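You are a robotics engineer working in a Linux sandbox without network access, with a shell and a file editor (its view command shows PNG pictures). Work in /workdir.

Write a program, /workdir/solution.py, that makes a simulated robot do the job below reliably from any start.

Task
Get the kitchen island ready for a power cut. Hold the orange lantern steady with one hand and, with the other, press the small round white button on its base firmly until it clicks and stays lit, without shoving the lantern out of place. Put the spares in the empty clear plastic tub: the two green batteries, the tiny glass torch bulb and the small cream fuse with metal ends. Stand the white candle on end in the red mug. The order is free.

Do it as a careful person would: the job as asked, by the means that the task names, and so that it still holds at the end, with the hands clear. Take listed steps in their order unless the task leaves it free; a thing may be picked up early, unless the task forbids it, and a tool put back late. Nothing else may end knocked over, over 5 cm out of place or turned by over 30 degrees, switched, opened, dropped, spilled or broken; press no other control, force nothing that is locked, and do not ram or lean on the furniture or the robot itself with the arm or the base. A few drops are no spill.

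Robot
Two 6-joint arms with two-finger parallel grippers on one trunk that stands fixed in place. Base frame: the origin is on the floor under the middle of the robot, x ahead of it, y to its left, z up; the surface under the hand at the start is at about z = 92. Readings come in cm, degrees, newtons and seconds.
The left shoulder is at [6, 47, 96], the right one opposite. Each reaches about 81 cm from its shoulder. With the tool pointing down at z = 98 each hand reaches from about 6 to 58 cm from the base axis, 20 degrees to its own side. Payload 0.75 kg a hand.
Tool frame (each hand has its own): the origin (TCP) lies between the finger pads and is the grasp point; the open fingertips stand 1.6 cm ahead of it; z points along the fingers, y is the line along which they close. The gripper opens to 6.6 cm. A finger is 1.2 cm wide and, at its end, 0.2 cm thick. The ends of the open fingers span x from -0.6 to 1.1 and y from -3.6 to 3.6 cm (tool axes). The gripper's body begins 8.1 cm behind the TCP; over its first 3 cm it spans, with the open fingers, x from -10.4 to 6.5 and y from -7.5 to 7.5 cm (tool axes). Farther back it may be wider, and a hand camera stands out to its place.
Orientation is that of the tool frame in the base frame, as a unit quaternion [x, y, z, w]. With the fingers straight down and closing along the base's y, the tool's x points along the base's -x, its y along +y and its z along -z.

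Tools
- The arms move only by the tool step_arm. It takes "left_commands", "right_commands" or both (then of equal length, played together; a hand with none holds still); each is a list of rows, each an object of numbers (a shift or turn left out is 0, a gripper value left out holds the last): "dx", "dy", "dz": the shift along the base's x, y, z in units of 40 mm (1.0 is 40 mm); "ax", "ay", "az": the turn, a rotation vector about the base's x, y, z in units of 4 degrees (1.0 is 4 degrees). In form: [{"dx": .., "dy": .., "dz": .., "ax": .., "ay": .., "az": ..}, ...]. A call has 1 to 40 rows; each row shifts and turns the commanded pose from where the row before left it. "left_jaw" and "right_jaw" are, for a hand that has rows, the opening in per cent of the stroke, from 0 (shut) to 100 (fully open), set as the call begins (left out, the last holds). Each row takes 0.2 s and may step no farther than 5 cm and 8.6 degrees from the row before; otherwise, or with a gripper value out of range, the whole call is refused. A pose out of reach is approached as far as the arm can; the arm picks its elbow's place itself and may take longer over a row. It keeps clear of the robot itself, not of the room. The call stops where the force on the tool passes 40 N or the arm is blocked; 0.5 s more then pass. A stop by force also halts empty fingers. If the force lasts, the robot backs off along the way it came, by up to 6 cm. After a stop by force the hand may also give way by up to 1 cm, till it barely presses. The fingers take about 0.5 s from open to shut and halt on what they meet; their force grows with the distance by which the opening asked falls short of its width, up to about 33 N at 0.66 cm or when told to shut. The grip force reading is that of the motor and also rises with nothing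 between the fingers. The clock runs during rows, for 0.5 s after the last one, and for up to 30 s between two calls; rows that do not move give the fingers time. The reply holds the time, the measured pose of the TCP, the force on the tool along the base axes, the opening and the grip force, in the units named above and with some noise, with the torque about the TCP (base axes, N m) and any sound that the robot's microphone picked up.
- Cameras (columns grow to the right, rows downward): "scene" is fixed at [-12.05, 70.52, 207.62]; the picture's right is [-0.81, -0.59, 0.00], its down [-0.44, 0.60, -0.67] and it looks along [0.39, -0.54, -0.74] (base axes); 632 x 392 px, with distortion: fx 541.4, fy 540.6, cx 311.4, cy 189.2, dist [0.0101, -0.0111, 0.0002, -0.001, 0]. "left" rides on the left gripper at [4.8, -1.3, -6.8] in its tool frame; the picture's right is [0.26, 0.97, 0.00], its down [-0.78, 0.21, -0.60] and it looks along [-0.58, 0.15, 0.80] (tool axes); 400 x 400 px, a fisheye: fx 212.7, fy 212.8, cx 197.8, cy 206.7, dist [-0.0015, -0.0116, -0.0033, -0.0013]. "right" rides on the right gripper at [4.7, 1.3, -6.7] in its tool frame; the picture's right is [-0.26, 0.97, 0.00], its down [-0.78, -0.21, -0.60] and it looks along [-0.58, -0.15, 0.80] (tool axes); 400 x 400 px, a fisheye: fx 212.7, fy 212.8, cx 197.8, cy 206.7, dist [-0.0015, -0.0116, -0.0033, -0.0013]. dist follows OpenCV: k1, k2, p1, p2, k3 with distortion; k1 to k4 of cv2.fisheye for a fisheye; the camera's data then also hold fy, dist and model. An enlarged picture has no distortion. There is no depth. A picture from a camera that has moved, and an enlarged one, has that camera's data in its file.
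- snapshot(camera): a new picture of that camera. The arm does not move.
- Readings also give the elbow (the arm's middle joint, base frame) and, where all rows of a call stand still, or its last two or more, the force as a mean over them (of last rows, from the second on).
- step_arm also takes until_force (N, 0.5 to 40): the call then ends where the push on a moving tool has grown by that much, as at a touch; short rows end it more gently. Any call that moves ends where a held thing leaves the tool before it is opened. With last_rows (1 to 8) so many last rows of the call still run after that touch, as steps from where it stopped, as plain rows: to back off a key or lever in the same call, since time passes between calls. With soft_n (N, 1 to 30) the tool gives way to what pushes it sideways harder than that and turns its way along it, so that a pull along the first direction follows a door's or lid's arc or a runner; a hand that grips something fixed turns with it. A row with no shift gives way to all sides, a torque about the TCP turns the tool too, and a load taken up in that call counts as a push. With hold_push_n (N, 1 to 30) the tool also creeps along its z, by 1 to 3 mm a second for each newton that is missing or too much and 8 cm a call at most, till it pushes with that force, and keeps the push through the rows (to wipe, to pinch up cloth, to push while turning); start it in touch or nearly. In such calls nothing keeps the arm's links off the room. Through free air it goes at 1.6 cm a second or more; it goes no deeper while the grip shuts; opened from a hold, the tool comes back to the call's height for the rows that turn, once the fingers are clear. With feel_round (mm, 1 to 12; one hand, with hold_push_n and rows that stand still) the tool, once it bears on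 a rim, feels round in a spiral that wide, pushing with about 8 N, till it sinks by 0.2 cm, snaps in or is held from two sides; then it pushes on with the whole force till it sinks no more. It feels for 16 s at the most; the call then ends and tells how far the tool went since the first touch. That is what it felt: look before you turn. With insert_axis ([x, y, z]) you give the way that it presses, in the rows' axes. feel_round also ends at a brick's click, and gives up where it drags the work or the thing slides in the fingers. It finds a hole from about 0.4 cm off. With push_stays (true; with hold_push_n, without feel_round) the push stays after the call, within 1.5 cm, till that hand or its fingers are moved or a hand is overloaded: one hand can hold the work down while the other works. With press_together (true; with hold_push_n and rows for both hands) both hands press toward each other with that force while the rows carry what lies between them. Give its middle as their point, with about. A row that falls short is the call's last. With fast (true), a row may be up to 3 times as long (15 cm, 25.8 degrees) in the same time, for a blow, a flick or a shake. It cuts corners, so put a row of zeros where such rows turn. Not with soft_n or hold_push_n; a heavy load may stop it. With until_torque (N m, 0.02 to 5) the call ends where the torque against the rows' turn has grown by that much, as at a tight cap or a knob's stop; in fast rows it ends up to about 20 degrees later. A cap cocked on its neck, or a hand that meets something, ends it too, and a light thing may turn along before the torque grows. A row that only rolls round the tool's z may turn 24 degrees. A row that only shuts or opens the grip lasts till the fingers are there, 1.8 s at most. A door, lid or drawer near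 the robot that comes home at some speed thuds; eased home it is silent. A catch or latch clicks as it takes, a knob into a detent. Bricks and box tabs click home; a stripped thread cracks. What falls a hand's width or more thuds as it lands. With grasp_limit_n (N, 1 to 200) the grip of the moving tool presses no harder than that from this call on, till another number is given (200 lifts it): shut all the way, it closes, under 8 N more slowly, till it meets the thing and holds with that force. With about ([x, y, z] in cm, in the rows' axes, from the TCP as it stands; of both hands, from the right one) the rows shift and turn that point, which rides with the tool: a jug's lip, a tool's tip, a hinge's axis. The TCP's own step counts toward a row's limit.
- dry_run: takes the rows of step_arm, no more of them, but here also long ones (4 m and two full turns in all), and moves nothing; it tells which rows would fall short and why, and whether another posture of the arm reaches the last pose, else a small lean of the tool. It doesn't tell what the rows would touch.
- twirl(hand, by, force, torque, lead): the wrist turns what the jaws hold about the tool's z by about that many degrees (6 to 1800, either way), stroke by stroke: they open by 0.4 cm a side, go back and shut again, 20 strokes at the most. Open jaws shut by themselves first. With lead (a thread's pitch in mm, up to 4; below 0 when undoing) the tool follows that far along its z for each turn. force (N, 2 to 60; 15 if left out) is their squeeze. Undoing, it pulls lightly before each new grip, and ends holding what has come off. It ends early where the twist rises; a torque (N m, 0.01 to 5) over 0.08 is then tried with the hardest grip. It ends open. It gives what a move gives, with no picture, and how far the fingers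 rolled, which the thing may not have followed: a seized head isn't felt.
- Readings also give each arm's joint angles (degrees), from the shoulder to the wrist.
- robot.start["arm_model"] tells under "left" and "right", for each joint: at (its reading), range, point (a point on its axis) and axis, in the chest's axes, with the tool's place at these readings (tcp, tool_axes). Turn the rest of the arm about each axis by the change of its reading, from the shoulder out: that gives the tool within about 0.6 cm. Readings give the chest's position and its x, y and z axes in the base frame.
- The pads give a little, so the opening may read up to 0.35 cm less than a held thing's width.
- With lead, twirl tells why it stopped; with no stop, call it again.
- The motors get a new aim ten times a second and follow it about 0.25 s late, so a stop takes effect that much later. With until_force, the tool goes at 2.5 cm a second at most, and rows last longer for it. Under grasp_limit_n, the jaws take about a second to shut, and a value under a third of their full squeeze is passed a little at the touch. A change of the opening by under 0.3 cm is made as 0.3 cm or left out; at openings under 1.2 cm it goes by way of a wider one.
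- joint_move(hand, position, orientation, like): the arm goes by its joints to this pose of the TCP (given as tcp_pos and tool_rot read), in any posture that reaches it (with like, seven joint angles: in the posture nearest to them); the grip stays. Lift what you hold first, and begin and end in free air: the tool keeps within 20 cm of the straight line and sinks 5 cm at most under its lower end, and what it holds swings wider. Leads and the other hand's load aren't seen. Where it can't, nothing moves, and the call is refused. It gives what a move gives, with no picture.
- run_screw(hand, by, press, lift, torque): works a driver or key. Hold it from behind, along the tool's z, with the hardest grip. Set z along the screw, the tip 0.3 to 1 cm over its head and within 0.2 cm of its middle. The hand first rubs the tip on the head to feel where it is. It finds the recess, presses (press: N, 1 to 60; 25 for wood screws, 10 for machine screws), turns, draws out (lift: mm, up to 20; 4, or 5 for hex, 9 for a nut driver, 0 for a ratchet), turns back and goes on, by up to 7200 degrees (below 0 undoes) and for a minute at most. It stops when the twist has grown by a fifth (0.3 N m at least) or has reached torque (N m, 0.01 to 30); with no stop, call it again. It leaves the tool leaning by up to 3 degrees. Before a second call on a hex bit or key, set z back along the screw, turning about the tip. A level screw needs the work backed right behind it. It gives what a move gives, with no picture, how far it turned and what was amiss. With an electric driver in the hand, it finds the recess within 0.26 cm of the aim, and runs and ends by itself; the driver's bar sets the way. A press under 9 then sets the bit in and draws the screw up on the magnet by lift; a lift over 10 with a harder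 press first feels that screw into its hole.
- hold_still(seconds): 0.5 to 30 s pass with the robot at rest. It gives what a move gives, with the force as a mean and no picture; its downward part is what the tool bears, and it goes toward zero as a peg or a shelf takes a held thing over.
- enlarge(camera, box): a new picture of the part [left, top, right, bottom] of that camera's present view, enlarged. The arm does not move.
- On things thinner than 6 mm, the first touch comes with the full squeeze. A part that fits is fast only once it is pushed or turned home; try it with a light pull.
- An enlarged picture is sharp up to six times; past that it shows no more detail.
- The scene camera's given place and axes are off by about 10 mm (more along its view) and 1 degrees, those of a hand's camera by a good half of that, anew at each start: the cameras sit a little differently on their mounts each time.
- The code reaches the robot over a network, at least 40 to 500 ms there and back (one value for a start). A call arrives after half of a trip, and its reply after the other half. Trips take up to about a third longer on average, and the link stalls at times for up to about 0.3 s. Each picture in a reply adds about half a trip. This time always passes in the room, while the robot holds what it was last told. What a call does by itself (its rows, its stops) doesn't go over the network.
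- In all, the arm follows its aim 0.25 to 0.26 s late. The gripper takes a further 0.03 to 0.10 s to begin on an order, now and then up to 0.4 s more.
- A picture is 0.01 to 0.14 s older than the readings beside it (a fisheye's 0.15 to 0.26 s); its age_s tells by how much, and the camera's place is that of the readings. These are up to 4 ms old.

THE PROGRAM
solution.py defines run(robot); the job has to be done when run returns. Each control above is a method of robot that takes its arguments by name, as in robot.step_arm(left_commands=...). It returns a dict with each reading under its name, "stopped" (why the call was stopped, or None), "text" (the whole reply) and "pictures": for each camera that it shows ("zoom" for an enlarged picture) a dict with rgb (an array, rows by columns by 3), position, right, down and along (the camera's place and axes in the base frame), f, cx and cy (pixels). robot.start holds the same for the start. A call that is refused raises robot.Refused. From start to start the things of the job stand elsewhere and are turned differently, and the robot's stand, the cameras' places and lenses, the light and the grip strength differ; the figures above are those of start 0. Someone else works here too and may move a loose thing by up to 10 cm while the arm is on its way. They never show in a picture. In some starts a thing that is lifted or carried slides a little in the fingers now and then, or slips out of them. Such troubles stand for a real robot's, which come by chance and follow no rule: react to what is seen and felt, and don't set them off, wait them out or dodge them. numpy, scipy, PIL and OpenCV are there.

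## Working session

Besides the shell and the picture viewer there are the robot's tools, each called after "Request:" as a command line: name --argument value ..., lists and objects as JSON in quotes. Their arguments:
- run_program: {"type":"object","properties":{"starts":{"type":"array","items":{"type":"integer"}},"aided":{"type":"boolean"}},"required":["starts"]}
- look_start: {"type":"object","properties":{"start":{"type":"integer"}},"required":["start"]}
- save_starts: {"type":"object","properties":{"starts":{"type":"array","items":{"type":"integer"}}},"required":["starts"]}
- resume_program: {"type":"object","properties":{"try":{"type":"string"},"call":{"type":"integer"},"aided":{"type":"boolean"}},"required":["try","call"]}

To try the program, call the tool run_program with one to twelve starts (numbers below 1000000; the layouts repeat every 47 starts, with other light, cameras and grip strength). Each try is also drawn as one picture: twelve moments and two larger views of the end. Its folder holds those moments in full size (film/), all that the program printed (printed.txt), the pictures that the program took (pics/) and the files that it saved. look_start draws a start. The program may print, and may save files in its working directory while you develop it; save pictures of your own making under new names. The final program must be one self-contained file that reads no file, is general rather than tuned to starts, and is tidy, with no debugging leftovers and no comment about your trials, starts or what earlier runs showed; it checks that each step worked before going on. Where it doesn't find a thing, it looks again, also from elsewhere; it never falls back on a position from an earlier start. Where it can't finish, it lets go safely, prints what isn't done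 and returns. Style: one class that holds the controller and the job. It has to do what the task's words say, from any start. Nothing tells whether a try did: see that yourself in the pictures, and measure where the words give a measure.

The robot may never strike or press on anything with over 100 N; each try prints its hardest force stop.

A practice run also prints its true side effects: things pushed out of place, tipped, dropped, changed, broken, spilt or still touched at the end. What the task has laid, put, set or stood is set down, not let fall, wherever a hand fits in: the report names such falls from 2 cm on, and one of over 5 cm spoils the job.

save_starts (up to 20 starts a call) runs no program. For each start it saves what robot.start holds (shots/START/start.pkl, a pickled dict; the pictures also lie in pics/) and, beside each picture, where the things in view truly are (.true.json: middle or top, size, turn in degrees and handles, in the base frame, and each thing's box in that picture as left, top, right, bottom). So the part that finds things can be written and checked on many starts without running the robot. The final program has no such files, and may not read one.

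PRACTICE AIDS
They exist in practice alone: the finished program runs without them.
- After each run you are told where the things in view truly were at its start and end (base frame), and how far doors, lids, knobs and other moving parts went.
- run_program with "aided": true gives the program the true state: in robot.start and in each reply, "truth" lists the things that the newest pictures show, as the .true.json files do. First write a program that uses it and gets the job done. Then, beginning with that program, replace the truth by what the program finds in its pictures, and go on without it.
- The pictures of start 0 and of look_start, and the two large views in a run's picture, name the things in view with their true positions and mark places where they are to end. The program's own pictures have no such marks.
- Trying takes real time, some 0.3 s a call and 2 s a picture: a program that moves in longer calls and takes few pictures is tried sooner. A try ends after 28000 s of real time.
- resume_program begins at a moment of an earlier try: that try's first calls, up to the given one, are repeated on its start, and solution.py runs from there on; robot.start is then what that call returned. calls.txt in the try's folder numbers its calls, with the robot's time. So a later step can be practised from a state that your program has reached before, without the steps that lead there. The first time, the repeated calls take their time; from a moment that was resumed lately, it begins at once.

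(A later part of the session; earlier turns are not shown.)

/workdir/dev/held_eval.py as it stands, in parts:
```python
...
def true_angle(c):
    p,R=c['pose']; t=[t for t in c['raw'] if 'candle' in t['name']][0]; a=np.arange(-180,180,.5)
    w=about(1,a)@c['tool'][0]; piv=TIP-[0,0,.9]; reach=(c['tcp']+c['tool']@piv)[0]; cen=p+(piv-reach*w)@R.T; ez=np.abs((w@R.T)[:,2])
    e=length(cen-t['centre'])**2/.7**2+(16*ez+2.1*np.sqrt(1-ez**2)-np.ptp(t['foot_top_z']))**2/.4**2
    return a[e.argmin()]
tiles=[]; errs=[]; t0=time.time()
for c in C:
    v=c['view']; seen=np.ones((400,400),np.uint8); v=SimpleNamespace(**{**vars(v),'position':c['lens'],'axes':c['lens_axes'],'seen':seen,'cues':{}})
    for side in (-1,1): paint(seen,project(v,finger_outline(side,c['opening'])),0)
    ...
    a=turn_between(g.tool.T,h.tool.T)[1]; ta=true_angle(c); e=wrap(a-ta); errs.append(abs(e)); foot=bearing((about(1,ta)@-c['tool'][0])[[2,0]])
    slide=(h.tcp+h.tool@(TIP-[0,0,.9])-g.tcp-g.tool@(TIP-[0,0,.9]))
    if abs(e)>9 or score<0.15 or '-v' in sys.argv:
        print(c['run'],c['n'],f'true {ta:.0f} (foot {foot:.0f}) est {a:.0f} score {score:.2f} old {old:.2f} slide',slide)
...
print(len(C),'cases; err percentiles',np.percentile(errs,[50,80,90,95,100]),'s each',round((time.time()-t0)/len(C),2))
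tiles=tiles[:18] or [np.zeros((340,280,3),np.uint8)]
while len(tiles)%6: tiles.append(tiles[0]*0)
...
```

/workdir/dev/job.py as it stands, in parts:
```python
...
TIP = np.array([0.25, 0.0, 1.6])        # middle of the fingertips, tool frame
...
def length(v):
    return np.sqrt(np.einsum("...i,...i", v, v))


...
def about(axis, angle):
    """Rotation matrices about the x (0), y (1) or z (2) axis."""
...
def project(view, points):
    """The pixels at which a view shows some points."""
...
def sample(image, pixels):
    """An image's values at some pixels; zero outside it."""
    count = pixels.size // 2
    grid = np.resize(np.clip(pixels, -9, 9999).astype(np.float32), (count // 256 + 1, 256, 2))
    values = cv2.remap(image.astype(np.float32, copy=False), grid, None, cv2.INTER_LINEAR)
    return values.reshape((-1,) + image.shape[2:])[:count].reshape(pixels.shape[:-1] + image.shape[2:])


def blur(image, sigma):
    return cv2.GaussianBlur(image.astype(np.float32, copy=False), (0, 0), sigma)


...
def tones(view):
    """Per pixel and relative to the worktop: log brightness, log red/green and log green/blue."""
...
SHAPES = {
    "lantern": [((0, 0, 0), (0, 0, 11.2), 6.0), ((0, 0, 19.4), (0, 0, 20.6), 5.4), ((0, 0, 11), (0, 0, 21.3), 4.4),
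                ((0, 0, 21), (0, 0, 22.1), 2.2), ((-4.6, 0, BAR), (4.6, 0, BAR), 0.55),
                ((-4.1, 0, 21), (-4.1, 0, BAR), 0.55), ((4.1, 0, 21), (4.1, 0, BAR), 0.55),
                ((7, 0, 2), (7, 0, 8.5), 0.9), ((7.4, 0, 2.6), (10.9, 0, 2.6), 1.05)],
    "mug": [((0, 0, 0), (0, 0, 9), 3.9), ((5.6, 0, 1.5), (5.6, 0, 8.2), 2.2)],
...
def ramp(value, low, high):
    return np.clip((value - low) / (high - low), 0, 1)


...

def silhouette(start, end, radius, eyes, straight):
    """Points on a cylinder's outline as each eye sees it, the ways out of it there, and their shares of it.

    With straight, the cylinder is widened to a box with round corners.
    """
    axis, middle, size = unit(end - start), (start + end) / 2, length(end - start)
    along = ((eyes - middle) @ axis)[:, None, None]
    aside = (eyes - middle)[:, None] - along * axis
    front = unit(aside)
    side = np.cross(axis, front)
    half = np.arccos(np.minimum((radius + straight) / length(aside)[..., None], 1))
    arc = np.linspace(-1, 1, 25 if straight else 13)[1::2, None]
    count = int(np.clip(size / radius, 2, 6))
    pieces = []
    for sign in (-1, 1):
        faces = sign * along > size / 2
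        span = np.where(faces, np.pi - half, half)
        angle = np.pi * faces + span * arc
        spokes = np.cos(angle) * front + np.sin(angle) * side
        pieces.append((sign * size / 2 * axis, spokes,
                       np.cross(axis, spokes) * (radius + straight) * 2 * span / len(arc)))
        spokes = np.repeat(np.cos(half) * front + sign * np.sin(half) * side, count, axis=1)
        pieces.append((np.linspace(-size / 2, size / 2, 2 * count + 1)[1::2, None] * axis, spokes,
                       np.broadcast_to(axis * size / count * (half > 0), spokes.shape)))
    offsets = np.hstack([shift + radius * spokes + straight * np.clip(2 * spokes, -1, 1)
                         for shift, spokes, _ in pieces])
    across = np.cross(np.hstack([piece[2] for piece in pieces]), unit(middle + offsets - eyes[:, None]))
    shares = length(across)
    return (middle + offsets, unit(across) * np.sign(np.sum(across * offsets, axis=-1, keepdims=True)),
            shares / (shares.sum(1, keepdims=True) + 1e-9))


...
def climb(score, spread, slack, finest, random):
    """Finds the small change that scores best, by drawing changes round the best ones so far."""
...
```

View /tmp/a.png

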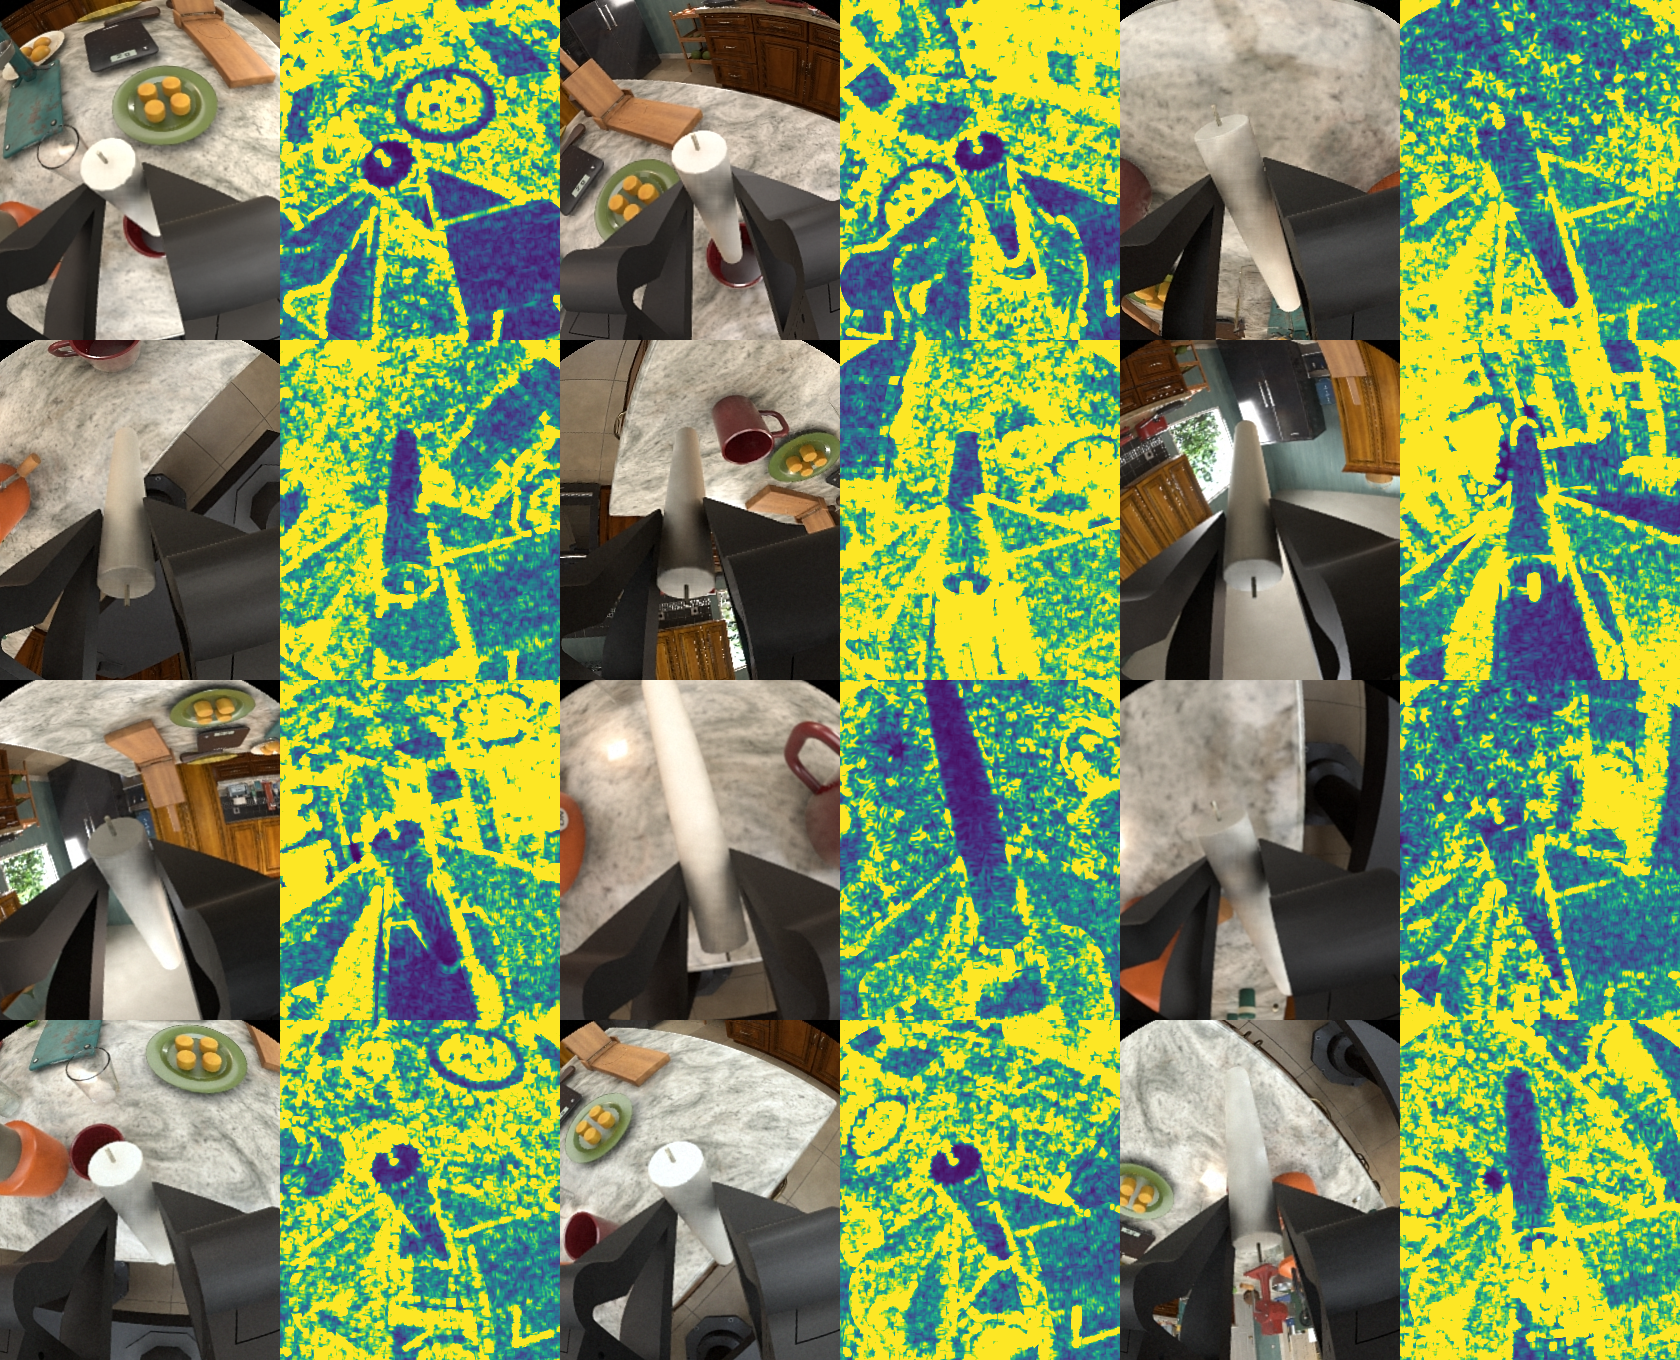

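```bash
cd /workdir; cat > dev/held_est.py <<'EOF'
import os
P=dict(sig=1.2,lo=1.0,hi=2.2,we=1.0,ws=1.0,base=0.9,prior=0.03,e0=0.0,e1=0.2,blk=5)
P.update(eval('dict('+os.environ.get('P','')+')'))
import inspect
src=inspect.getsource(job.silhouette).replace('straight):','straight, fine=1):').replace('count = int(np.clip(size / radius, 2, 6))','count = fine * int(np.clip(size / radius, 2, 6))').replace('25 if straight else 13','12 * (fine + bool(straight)) + 1').replace('shares / (shares.sum(1, keepdims=True) + 1e-9))','shares)')
exec(src)
def grasp_seen(view, grasp, random):
    foot, tip, radius = (np.array(part, float) for part in SHAPES["candle"][0])
    tone, pivot = blur(tones(view), 0.7), TIP - [0, 0, 0.9]
    rough = np.sqrt(np.abs(cv2.cornerMinEigenVal(blur(np.exp(tone[..., 0]), P['sig']), P['blk'])))
    floor = np.percentile(rough[(view.seen > 0) & (tone[..., 0] > -0.8)], 10)
    smooth = ramp(rough / P.get('abs', floor), P['hi'], P['lo']) * ramp(length(tone[..., 1:]), 0.4, 0.2)
    layers = np.dstack([tone, smooth, view.seen])

    def changed(changes):
        tools = grasp.tool @ about(1, -changes[:, 0])
        return grasp.tcp + grasp.tool @ pivot - tools @ pivot + changes[:, 1:], tools

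    def scores(changes, slack):
        tcps, tools = changed(changes)
        eyes = tcps + tools @ view.position
        points, outward, lengths = silhouette(foot, tip, radius, eyes, 0, fine=4)
        deep, inner, outer = (sample(layers, project(view, (points + step * outward - tcps[:, None]) @ tools))
                              for step in (-0.6, -slack, slack))
        edge = ramp(length((inner - outer)[..., :3]) - length((inner - deep)[..., :3]), P['e0'], P['e1'])
        away = sample(layers, project(view, (points + 0.6 * outward - tcps[:, None]) @ tools))
        weights = lengths * deep[..., 4] / length(points - eyes[:, None]) ** P.get('pw', 1) * 8 ** (P.get('pw', 1) - 1)
        value = deep[..., 3] * P['ws'] - P['base'] * 0.5 + outer[..., 4] * (P['we'] * (edge * ramp(length(inner[..., 1:3]), 0.4, 0.2) - P.get('eb', 0.4)) + P.get('wa', 0.5) * (deep[..., 3] - away[..., 3]) * away[..., 4])
        possible = np.sum((foot - tcps) * tools[..., 2], axis=1) > -7
        return np.where(possible, np.sum(weights * value, axis=1) / 2, -9) - changes[:, 1:] ** 2 @ [P.get('sl', 0.02), 0.3, 0.3]

    grid = np.array([[angle, slide, 0, 0] for angle in range(-160, 161, 4) for slide in (-2, -1, 0, 1)], float)
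    rough_scores = scores(grid, 0.25); found = []
    firsts = [np.zeros(4)]
    for _ in range(3):
        rough_scores[np.abs(grid[:, 0] - firsts[-1][0]) < 20] = -9
        firsts.append(grid[rough_scores.argmax()])
    for first in firsts:
        change, score = climb(lambda changes, slack: scores(first + changes, slack), [6, 0.5, 0.12, 0.15], 0.22, 0.07, random)
        found.append((score - P['prior'] * (abs((first + change)[0]) > 12), first + change))
    score, change = max(found, key=lambda f: f[0])
    tcp, tool = changed(change[None])
    return SimpleNamespace(tcp=tcp[0], tool=tool[0]), score, found[0][0]
EOF
python3 - <<'EOF'
import re
s=open('/workdir/dev/held_eval.py').read()
s=s.replace("if abs(e)>9 or score<0.15 or '-v' in sys.argv:","if abs(e)>13 or '-v' in sys.argv or '-t' in sys.argv and abs(ta)>15:")
open('/workdir/dev/held_eval.py','w').write(s)
EOF
python3 dev/held_eval.py -t
```

```text
030_start240 169 true 2 (foot -88) est -150 score 0.63 old 0.48 slide [0.6 0.3 0. ]
036_start300 66 true 90 (foot 7) est 92 score 0.27 old 0.03 slide [-0.1 -0.  -0. ]
036_start300 68 true 95 (foot 12) est 91 score 0.41 old 0.06 slide [ 0.8 -0.   0. ]
036_start300 73 true 92 (foot 8) est 93 score 0.50 old 0.09 slide [-0.1  0.1 -0.2]
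036_start300 75 true 96 (foot 13) est 91 score 0.43 old 0.02 slide [ 1.3  0.1 -0. ]
036_start300 80 true 96 (foot 13) est 86 score 0.26 old 0.05 slide [-0.2 -0.1  0.1]
036_start300 82 true 95 (foot 12) est 91 score 0.47 old -0.00 slide [ 1.3  0.1 -0.1]
036_start300 87 true 97 (foot 14) est 90 score 0.43 old 0.03 slide [ 1.3  0.1 -0.1]
036_start300 89 true 96 (foot 13) est 93 score 0.57 old 0.05 slide [-0.1  0.1 -0.1]
037_start302 66 true 94 (foot 4) est 100 score 0.37 old 0.07 slide [ 0.  -0.1 -0. ]
037_start302 68 true 102 (foot 11) est 99 score 0.37 old 0.22 slide [ 1.2  0.  -0. ]
037_start302 75 true 18 (foot -72) est 27 score 0.39 old 0.28 slide [-1.6 -0.1  0. ]
037_start302 80 true 88 (foot -2) est 94 score 0.29 old -0.00 slide [ 0.8 -0.1 -0.1]
037_start302 82 true 95 (foot 4) est 94 score 0.61 old 0.05 slide [ 0.9 -0.1 -0.2]
037_start302 87 true 158 (foot 67) est 157 score 0.70 old 0.15 slide [ 0.9  0.1 -0. ]
037_start302 89 true 158 (foot 68) est 155 score 0.99 old 0.34 slide [ 0.9 -0.  -0.1]
037_start307 88 true 151 (foot 67) est 148 score 0.77 old 0.25 slide [-0.4  0.1  0. ]
037_start307 90 true 149 (foot 65) est 150 score 1.09 old 0.15 slide [ 0.8  0.  -0.2]
037_start308 70 true -144 (foot -53) est 176 score 0.47 old -0.08 slide [-0.2  0.2  0.2]
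037_start308 72 true -149 (foot -57) est -147 score 0.37 old -0.04 slide [-0.5 -0.1 -0.1]
037_start308 77 true -138 (foot -47) est -147 score 0.34 old -0.20 slide [-0.3 -0.1 -0.2]
037_start308 79 true -149 (foot -57) est -175 score 0.38 old -0.29 slide [-0.1  0.1  0.1]
037_start308 84 true -66 (foot 26) est -63 score 0.54 old 0.23 slide [ 0.6  0.  -0.1]
037_start308 86 true -64 (foot 28) est -65 score 1.02 old 0.10 slide [ 1.7  0.1 -0. ]
152 cases; err percentiles [  2.5   5.9   8.2   9.7 152. ] s each 0.22
```

```bash
cd /workdir; for p in "wa=1.0" "base=1.2" "base=1.2,wa=1" "pw=0.5" "pw=0" "ws=0.5,base=0.6,wa=1" "ws=0,base=0.1,wa=1.5" ; do echo "== $p"; P="$p" python3 dev/held_eval.py; done; python3 dev/held_eval.py
```

```text
== wa=1.0
027_start196 197 true -8 (foot 82) est 6 score 0.71 old 0.71 slide [ 0.3 -0.  -0.2]
027_start196 207 true -6 (foot 84) est 8 score 0.88 old 0.82 slide [ 1.3 -0.   0.2]
028_start188 194 true -12 (foot -98) est 11 score 0.71 old 0.65 slide [-1.9  0.  -0.3]
028_start206 161 true -1 (foot -76) est 171 score 0.62 old 0.54 slide [1.4 0.  0.3]
030_start240 169 true 2 (foot -88) est -151 score 0.96 old 0.71 slide [0.6 0.3 0. ]
037_start303 65 true -0 (foot -81) est -30 score 0.19 old 0.15 slide [-0.  -0.1 -0.1]
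037_start308 70 true -144 (foot -53) est 176 score 0.63 old 0.18 slide [-0.2  0.3  0.1]
152 cases; err percentiles [  2.5   7.    9.3  11.9 172. ] s each 0.2
== base=1.2
030_start240 169 true 2 (foot -88) est -150 score 0.48 old 0.40 slide [ 1.3  0.3 -0. ]
037_start306 73 true -2 (foot -89) est 12 score 0.26 old 0.23 slide [0.1 0.1 0.1]
037_start308 70 true -144 (foot -53) est 176 score 0.32 old -0.21 slide [-0.2  0.2  0.1]
152 cases; err percentiles [  2.4   5.9   8.1   9.6 151.5] s each 0.22
== base=1.2,wa=1
027_start196 207 true -6 (foot 84) est 7 score 0.66 old 0.64 slide [ 1.3 -0.   0.2]
028_start188 194 true -12 (foot -98) est 11 score 0.51 old 0.48 slide [-1.9  0.  -0.3]
030_start240 169 true 2 (foot -88) est -150 score 0.72 old 0.57 slide [ 0.6  0.3 -0.1]
032_start34 182 true -2 (foot -92) est 174 score 0.63 old 0.62 slide [-0.3  0.1  0.2]
037_start308 70 true -144 (foot -53) est 177 score 0.47 old -0.05 slide [-0.2  0.3  0.2]
152 cases; err percentiles [  2.6   6.8   8.8  11.  176.5] s each 0.21
== pw=0.5
037_start306 73 true -2 (foot -89) est 11 score 0.39 old 0.38 slide [0.1 0.1 0.1]
037_start307 83 true 12 (foot -72) est -13 score 0.33 old 0.33 slide [ 0.  -0.2 -0. ]
037_start308 70 true -144 (foot -53) est 175 score 0.55 old -0.02 slide [-0.2  0.2  0.1]
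037_start308 79 true -149 (foot -57) est -176 score 0.48 old -0.26 slide [-0.1  0.1  0. ]
152 cases; err percentiles [ 2.4  6.3  8.   8.7 40.2] s each 0.21
== pw=0
032_start40 190 true -1 (foot 73) est -47 score 0.33 old 0.25 slide [0.1 0.  0. ]
036_start11011 81 true -10 (foot 75) est -29 score 1.05 old 0.91 slide [-1.9  0.   0.1]
037_start302 75 true 18 (foot -72) est -26 score 0.35 old 0.32 slide [-1.6 -0.2 -0.1]
037_start306 73 true -2 (foot -89) est 11 score 0.43 old 0.43 slide [0.1 0.1 0.1]
037_start307 83 true 12 (foot -72) est -14 score 0.35 old 0.35 slide [ 0.  -0.2 -0. ]
037_start308 70 true -144 (foot -53) est 175 score 0.65 old 0.01 slide [-0.1  0.2 -0. ]
037_start308 79 true -149 (foot -57) est -176 score 0.60 old -0.31 slide [-0.1  0.1  0. ]
152 cases; err percentiles [ 2.4  6.4  8.5 11.3 45.5] s each 0.21
== ws=0.5,base=0.6,wa=1
030_start240 169 true 2 (foot -88) est -150 score 0.73 old 0.52 slide [ 1.3  0.3 -0. ]
037_start306 85 true -1 (foot -87) est 18 score 0.32 old 0.29 slide [-0.   0.1  0. ]
037_start308 70 true -144 (foot -53) est 176 score 0.38 old 0.04 slide [-0.2  0.2  0.1]
152 cases; err percentiles [  2.7   5.7   8.2   9.9 151.4] s each 0.22
== ws=0,base=0.1,wa=1.5
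028_start188 194 true -12 (foot -98) est 10 score 0.70 old 0.47 slide [-1.9  0.  -0.3]
029_start216 194 true -7 (foot -88) est -152 score 0.53 old 0.47 slide [-1.5 -0.1  0. ]
030_start240 169 true 2 (foot -88) est -150 score 0.93 old 0.65 slide [ 1.3  0.3 -0.1]
032_start34 182 true -2 (foot -92) est 174 score 0.56 old 0.53 slide [-0.3  0.1  0.1]
152 cases; err percentiles [  2.6   6.7   9.2  11.  176.1] s each 0.22
030_start240 169 true 2 (foot -88) est -150 score 0.63 old 0.48 slide [0.6 0.3 0. ]
037_start308 70 true -144 (foot -53) est 176 score 0.47 old -0.08 slide [-0.2  0.2  0.2]
037_start308 79 true -149 (foot -57) est -175 score 0.38 old -0.29 slide [-0.1  0.1  0.1]
152 cases; err percentiles [  2.5   5.9   8.2   9.7 152. ] s each 0.22
```

View /tmp/a.png

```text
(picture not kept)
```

```bash
cd /workdir; md5sum solution.py dev/final_v1.py; sed -i 's/range(-160, 161, 4)/range(-116, 117, 4)/; s/prior=0.03/prior=0.06/' dev/held_est.py
python3 - <<'EOF'
s=open('/workdir/dev/held_eval.py').read()
s=s.replace("for c in C:\n    v=c['view']","C=[c for c in C if abs(true_angle(c))<125]; calm=[]; margins=[]\nfor c in C:\n    v=c['view']")
s=s.replace("    slide=(h.tcp","    (calm.append(round(abs(a))) if abs(ta)<15 else margins.append(round(score-old,2)))\n    slide=(h.tcp")
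s=s.replace("tiles=tiles[:18]","print('unturned',len(calm),sorted(calm)[-10:],'turned margins',sorted(margins))\ntiles=tiles[:18]")
open('/workdir/dev/held_eval.py','w').write(s)
EOF
(for p in "" "wa=0" "we=0,wa=1" "base=1.2" ; do echo "== $p"; P="$p" python3 dev/held_eval.py; done > /tmp/o1.txt) &
for p in "pw=0.75" "abs=0.004" "abs=0.0025" "sl=0.05"; do echo "== $p"; P="$p" python3 dev/held_eval.py; done > /tmp/o2.txt; wait; cat /tmp/o1.txt /tmp/o2.txt
```

```text
10e6f986a9f7e6a7ec217181994a6116  solution.py
10e6f986a9f7e6a7ec217181994a6116  dev/final_v1.py
== 
144 cases; err percentiles [ 2.3  5.7  8.   8.9 10.9] s each 0.22
unturned 129 [7, 8, 8, 8, 9, 12, 13, 15, 15, 15] turned margins [np.float64(0.11), np.float64(0.12), np.float64(0.18), np.float64(0.2), np.float64(0.27), np.float64(0.27), np.float64(0.28), np.float64(0.33), np.float64(0.37), np.float64(0.38), np.float64(0.38), np.float64(0.44), np.float64(0.48), np.float64(0.56), np.float64(0.88)]
== wa=0
144 cases; err percentiles [ 2.6  5.7  7.6  8.5 12.2] s each 0.22
unturned 129 [7, 7, 7, 11, 13, 15, 16, 16, 17, 17] turned margins [np.float64(0.01), np.float64(0.09), np.float64(0.1), np.float64(0.1), np.float64(0.18), np.float64(0.22), np.float64(0.23), np.float64(0.23), np.float64(0.25), np.float64(0.29), np.float64(0.29), np.float64(0.35), np.float64(0.37), np.float64(0.41), np.float64(0.72)]
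== we=0,wa=1
027_start191 194 true 4 (foot -84) est 20 score 0.41 old 0.40 slide [-0.4  0.1  0.1]
027_start195 177 true -4 (foot 99) est 12 score 0.12 old 0.12 slide [ 0.5 -0.3  0.2]
027_start196 207 true -6 (foot 84) est 15 score 0.53 old 0.50 slide [ 1.  -0.2 -0. ]
028_start188 194 true -12 (foot -98) est 18 score 0.66 old 0.66 slide [-2.1  0.1 -0.2]
028_start199 172 true 1 (foot 102) est -19 score 0.42 old 0.23 slide [-1.1  0.3 -0.1]
028_start203 157 true -0 (foot 90) est 18 score 0.57 old 0.56 slide [-1.2  0.   0.1]
028_start207 160 true 8 (foot 96) est -6 score 0.55 old 0.46 slide [-1.1  0.1 -0.1]
030_start235 191 true 2 (foot 93) est -44 score 0.54 old 0.40 slide [-1.9 -0.1  0.2]
030_start242 194 true 2 (foot 103) est -26 score 0.36 old 0.33 slide [-1.2 -0.3  0.1]
032_start35 166 true -3 (foot 97) est 14 score 0.28 old 0.28 slide [ 0.7 -0.  -0.2]
032_start38 157 true 4 (foot 83) est 19 score 0.90 old 0.84 slide [ 0.4 -0.2  0.1]
032_start39 176 true -2 (foot 97) est -29 score 0.62 old 0.56 slide [-0.7  0.4 -0.1]
036_start11011 72 true -8 (foot 76) est -22 score 1.16 old 1.14 slide [ 0.6 -0.  -0. ]
036_start11011 74 true -6 (foot 78) est -20 score 0.79 old 0.78 slide [-1.  -0.1 -0.2]
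036_start11011 81 true -10 (foot 75) est -29 score 0.99 old 0.87 slide [-1.3 -0.1 -0. ]
037_start301 74 true 6 (foot 95) est -7 score 1.04 old 0.80 slide [-0.1  0.2  0.3]
037_start302 68 true 102 (foot 11) est -36 score 0.53 old 0.35 slide [-1.1 -0.1  0.2]
037_start302 73 true 13 (foot -78) est -16 score 0.45 old 0.44 slide [ 0.3 -0.1  0. ]
037_start302 75 true 18 (foot -72) est 37 score 0.69 old 0.63 slide [-2.7  0.1 -0. ]
037_start302 80 true 88 (foot -2) est -30 score 0.14 old 0.11 slide [-0.3 -0.1  0. ]
037_start304 80 true 3 (foot 69) est -11 score 1.16 old 1.14 slide [-0.3  0.  -0.1]
037_start307 75 true 8 (foot -76) est -5 score 0.27 old 0.27 slide [ 0.3 -0.1 -0.1]
037_start308 65 true -2 (foot 90) est -22 score 0.74 old 0.71 slide [ 0.2 -0.   0. ]
144 cases; err percentiles [  5.9  11.2  16.2  21.3 137.5] s each 0.22
unturned 129 [20, 20, 20, 22, 22, 22, 26, 29, 29, 44] turned margins [np.float64(0.02), np.float64(0.06), np.float64(0.14), np.float64(0.17), np.float64(0.24), np.float64(0.26), np.float64(0.27), np.float64(0.29), np.float64(0.3), np.float64(0.32), np.float64(0.34), np.float64(0.37), np.float64(0.38), np.float64(0.39), np.float64(0.48)]
== base=1.2
037_start306 73 true -2 (foot -89) est 12 score 0.26 old 0.23 slide [0.1 0.1 0.1]
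144 cases; err percentiles [ 2.4  5.7  8.   8.7 14.2] s each 0.21
unturned 129 [7, 8, 12, 12, 12, 14, 14, 15, 15, 15] turned margins [np.float64(0.13), np.float64(0.16), np.float64(0.17), np.float64(0.2), np.float64(0.24), np.float64(0.24), np.float64(0.27), np.float64(0.3), np.float64(0.33), np.float64(0.34), np.float64(0.34), np.float64(0.36), np.float64(0.42), np.float64(0.52), np.float64(0.96)]
== pw=0.75
144 cases; err percentiles [ 2.3  5.7  7.9  8.3 11. ] s each 0.24
unturned 129 [7, 7, 7, 8, 11, 12, 13, 14, 15, 15] turned margins [np.float64(0.09), np.float64(0.19), np.float64(0.21), np.float64(0.24), np.float64(0.31), np.float64(0.31), np.float64(0.35), np.float64(0.41), np.float64(0.43), np.float64(0.43), np.float64(0.47), np.float64(0.54), np.float64(0.58), np.float64(0.67), np.float64(1.0)]
== abs=0.004
037_start306 73 true -2 (foot -89) est 11 score 0.41 old 0.40 slide [0.1 0.1 0.1]
144 cases; err percentiles [ 2.2  6.   7.6  8.3 13.4] s each 0.23
unturned 129 [8, 9, 11, 11, 12, 13, 15, 15, 15, 16] turned margins [np.float64(0.11), np.float64(0.15), np.float64(0.21), np.float64(0.21), np.float64(0.23), np.float64(0.33), np.float64(0.35), np.float64(0.36), np.float64(0.39), np.float64(0.41), np.float64(0.41), np.float64(0.48), np.float64(0.5), np.float64(0.51), np.float64(0.78)]
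== abs=0.0025
037_start306 73 true -2 (foot -89) est 11 score 0.22 old 0.22 slide [0.  0.2 0. ]
144 cases; err percentiles [ 2.6  5.7  8.4  9.8 13.8] s each 0.22
unturned 129 [8, 8, 8, 9, 11, 12, 13, 13, 15, 15] turned margins [np.float64(0.11), np.float64(0.14), np.float64(0.16), np.float64(0.19), np.float64(0.22), np.float64(0.23), np.float64(0.31), np.float64(0.31), np.float64(0.35), np.float64(0.35), np.float64(0.37), np.float64(0.37), np.float64(0.48), np.float64(0.56), np.float64(0.8)]
== sl=0.05
037_start302 75 true 18 (foot -72) est -27 score 0.30 old 0.25 slide [ 0.5 -0.2 -0. ]
144 cases; err percentiles [ 2.5  5.5  8.1  9.  45.3] s each 0.22
unturned 129 [7, 7, 12, 12, 12, 13, 14, 15, 15, 16] turned margins [np.float64(0.05), np.float64(0.17), np.float64(0.18), np.float64(0.25), np.float64(0.28), np.float64(0.3), np.float64(0.31), np.float64(0.31), np.float64(0.33), np.float64(0.35), np.float64(0.39), np.float64(0.44), np.float64(0.45), np.float64(0.51), np.float64(0.85)]
```

```bash
cd /workdir; cat dev/feas4.py | head -50; cat dev/trace_job.py; cat dev/full.py; cat dev/edit.py
```

```text
import sys; sys.path.insert(0,'/workdir/dev')
from feas import *
rng=np.random.default_rng(int(sys.argv[1]))
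for s in map(int,sys.argv[2:]):
    j=make(s); t0=time.time()
    j.things=[t for t in j.things if t.kind in('lantern','tub','mug')]
    m=j.known('mug'); j.things.append(make_thing('standing candle',m.centre))
    L=j.known('lantern')
    if int(sys.argv[1]):
        for _ in range(50):
            L.yaw=rng.uniform(-180,180)
            if room_for('lantern',L.centre[None],about(2,np.array([L.yaw])),j.standing([L]))[0]>0.5: break
    P=j.lantern_place=make_thing('lantern',L.centre,L.yaw)
    g=j.pressing_pose(L); t1=time.time()-t0; p=j.plan_press(g); out=''
    if g is not L:
      for goal in (g,P):
        out+=' |'
        for n in range(8):
            if length(goal.centre-L.centre)<1+.15*n and abs(wrap(goal.yaw-L.yaw))<10+n: break
            sh=j.plan_shift(L,goal); st=sh and cheapest(j.plan_stroke(a,L,sh) for a in j.arms)
            if not st: out+=' STUCK'; break
            out+=f' [{st.arm.name[0]} {st.last}/{len(sh.yaws)-1} l{sh.lift} y{abs(st.grasp.tool[2,1]):.1f} b{st.grasp.way[0,2]:.0f}]'; L.centre,L.yaw=sh.centres[st.last],sh.yaws[st.last]
    print(f'{s:2d} e{j.edge:.0f} {t1:.0f}s L{P.centre[:2]}{P.yaw:.0f} shift {length(g.centre-P.centre):.1f} turn {wrap(g.yaw-P.yaw):.0f}',p and f'{p.presser.name} {p.cost:.1f} bend {p.posture[2]:.0f}/{p.grasp.way[0,2]:.0f}',out,flush=True)
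"""Development only: a job that logs what it does, beside the truth where there is one."""
import sys,time,pickle; sys.path.insert(0,'/workdir/dev')
import job
from job import *
import harness, aid
def name(x):
    if isinstance(x,SimpleNamespace): return getattr(x,'kind',None) or getattr(x,'name','*')
    return x if isinstance(x,(str,int,float)) else '.'
def brief(t): return f'{t.kind}({t.centre[0]:.1f},{t.centre[1]:.1f},{t.centre[2]-TOP:.1f},{t.yaw:.0f})'
class Traced(PowerCutJob):
    depth=0; truth=[]; raw=[]
    def say(s,*a): print(f'{len(s.robot.log)-1:4d} {s.robot.t:6.0f}s'+' '*s.depth,*a)
    def call(s,control,**k):
        if s.robot.t>1500: raise harness.End('time cap')
        r=super().call(control,**k)
        if r.get('truth') and r.get('pictures'): s.raw=r['truth']; s.truth=aid.from_truth(r['truth'])
        return r
    def force(s,arm): return np.array(s.reply.get(arm.name+'_mean force',s.reply[arm.name+'_ft_force']))
    def true(s,thing):
        T=[t for t in s.truth if t.kind==thing.kind.split()[-1]]
        if not T: return '-'
        t=min(T,key=lambda t:length(t.centre-thing.centre)); d=thing.centre-t.centre
        return f'err({d[0]:.1f},{d[1]:.1f},{wrap(thing.yaw-t.yaw):.0f}) z{t.z-TOP:.1f} t{t.tilt}'
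    def confirm(s,thing,views,**k):
        b=brief(thing)
        try: super().confirm(thing,views,**k)
        finally: s.say('confirm',b,'->',brief(thing),f'{s.score:.2f}','reg' if getattr(views[0],'points',None) is not None else 'UNREG',s.true(thing))
    def take_stock(s,views):
        super().take_stock(views); s.truth=aid.from_truth(s.robot.start.get('truth',[]))
        s.say('stock',len(views),'views; edge',s.edge,'scene',s.scene_error)
        for t in s.things: s.say('  ',brief(t),f'{t.score:.2f}',s.true(t))
        for v in views: v.cues={}
        pickle.dump(dict(views=views,edge=s.edge,things=s.things),open('survey.pkl','wb'))
    def set_jaw(s,arm,opening,*a):
        w=super().set_jaw(arm,opening,*a); p,R=s.pose(arm); s.say('jaw',arm.name,opening,'->',w,'F',s.reply[arm.name+'_finger_force'],'tip',p+R@TIP-TOP*UP,'z',R[:,2],'q',s.joints(arm).round(0)); return w
    def detect(s,kind,*a,**k):
        t=super().detect(kind,*a,**k)
        if s.depth>2 or s.robot.t>70: s.say('detect',kind,t and (brief(t),round(t.score,2),s.true(t)))
        return t
    def plan_place(s,arm,thing,grasp,target,**k):
        p=super().plan_place(arm,thing,grasp,target,**k)
        s.say('plan',arm.name,len(grasp.cost),'grasps ->',name(target),p and f'{p.cost:.1f} at {p.origin-TOP*UP} z {p.tool[:,2]} roll {p.grasp.tool[2,1]:.2f}'); return p
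    def lower(s,arm,tcp,*a,**k):
        h=super().lower(arm,tcp,*a,**k); s.say('lowered',s.pose(arm)[0]-tcp,'width',s.width(arm)); return h
def wrapped(m):
    f=getattr(Traced,m)
    def g(s,*a,**k):
        s.say(m,*[name(x) for x in a]); s.depth+=1
        try: return f(s,*a,**k)
        finally: s.depth-=1
    setattr(Traced,m,g)
for m in 'deliver pick put take take_handle release find_wick check_delivery unload recover stroke light_lantern restore_lantern press hold'.split():
    if hasattr(Traced,m): wrapped(m)
_settle=job.settle
def settle(*a,**k):
    t=_settle(*a,**k)
    if sys._getframe(1).f_code.co_name=='confirm': Traced.score=t.score
    return t
job.settle=settle
_w=job.wick_contrast
def wick(*a): c=_w(*a); print('      wick',round(float(c),3)); return c
job.wick_contrast=wick
def after(m,text):
    f=getattr(Traced,m)
    def g(s,*a,**k):
        r=f(s,*a,**k); t=text(s,r,*a)
        if t: s.say(m,t)
        return r
    setattr(Traced,m,g)
def lantern_truth(s):
    if 'truth' not in s.robot.start: return ''
    s.call('snapshot',camera='scene')
    return str([(t['centre'],t.get('yaw'),t.get('tilt')) for t in s.raw if 'wind-up' in t['name']]+[t['now'] for t in s.raw if 'switch' in t['name']])
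after('pressing_pose',lambda s,r,L:brief(L)+' -> '+brief(r))
after('plan_press',lambda s,r,L,*a:None if a else r and f'{r.presser.name} {r.cost:.1f} push {heading(L.yaw+90)@r.tool} q {r.posture.round(0)} hold z {r.grasp.tool[:,2]} q {r.grasp.way[0].round(0)}' or 'none')
after('plan_stroke',lambda s,r,arm,L,sh,*a:not a and r and f'{arm.name} {r.last}/{len(sh.yaws)-1} lift {sh.lift} cost {r.cost:.1f} y_z {r.grasp.tool[2,1]:.2f}')
after('find_button',lambda s,r,arm,L,tool:f'{(r[0]+touch_points(tool,r[1])-on(L,BUTTON))@about(2,L.yaw)} '+lantern_truth(s))
after('let_go_of_handle',lambda s,r,arm:lantern_truth(s))
after('bear',lambda s,r,arm,f,q:f'{f} moved {s.pose(arm)[0]-s.pose(arm,q)[0]} F {s.force(arm)} '+lantern_truth(s))
_pb=Traced.push_button
def push_button(s,arm,tcp,inward):
    R=about(2,bearing(inward)-90)
    def shift_aim(a,aim):
        r=PowerCutJob.shift_aim(s,a,aim); s.say('  push',(s.pose(a)[0]-tcp)@R,'F',(s.force(a)@R).round(0),'heard',r.get('heard'),lantern_truth(s) if s.clicked or r.get('heard') else ''); return r
    s.shift_aim=shift_aim
    try: _pb(s,arm,tcp,inward)
    finally: del s.shift_aim
Traced.push_button=push_button
_sl=Traced.let_go_of_handle
def let_go_of_handle(s,arm): s.say('before set down',lantern_truth(s),s.width(arm)); _sl(s,arm)
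Traced.let_go_of_handle=let_go_of_handle
after('see_lantern',lambda s,r:brief(r)+f' {r.score:.2f} '+s.true(r))
after('take_handle',lambda s,r,*a:'seen '+brief(r)+f' {r.score:.2f} '+lantern_truth(s))
def report(s,trouble):
    import traceback
    s.say('SETBACK',trouble)
    if not isinstance(trouble,(Setback,s.robot.Refused)): traceback.print_exc(file=sys.stdout)
Traced.report=report
after('shows_inside',lambda s,r,t,c,v:f'{brief(t)} {r} '+s.true(t))
after('route',lambda s,r,arm,*a:'NONE' if r is None else len(r)>2 and f'{len(r)} legs')
import sys,shutil; sys.path.insert(0,'/workdir/dev')
import trace_job, harness
def run(robot):
    shutil.copy('/workdir/dev/job.py','job.py')
    harness.main(robot, lambda r: trace_job.Traced(r).run())
def sub(f,a,b,n=1):
    f='/workdir/src/'+f; s=open(f).read(); assert s.count(a)>=1,(f,a[:70]); open(f,'w').write(s.replace(a,b) if n==0 else s.replace(a,b,n))
def between(f,a,b,new):
    f='/workdir/src/'+f; s=open(f).read(); i=s.index(a); j=s.index(b,i+1) if b else len(s); open(f,'w').write(s[:i]+new+s[j:])
```

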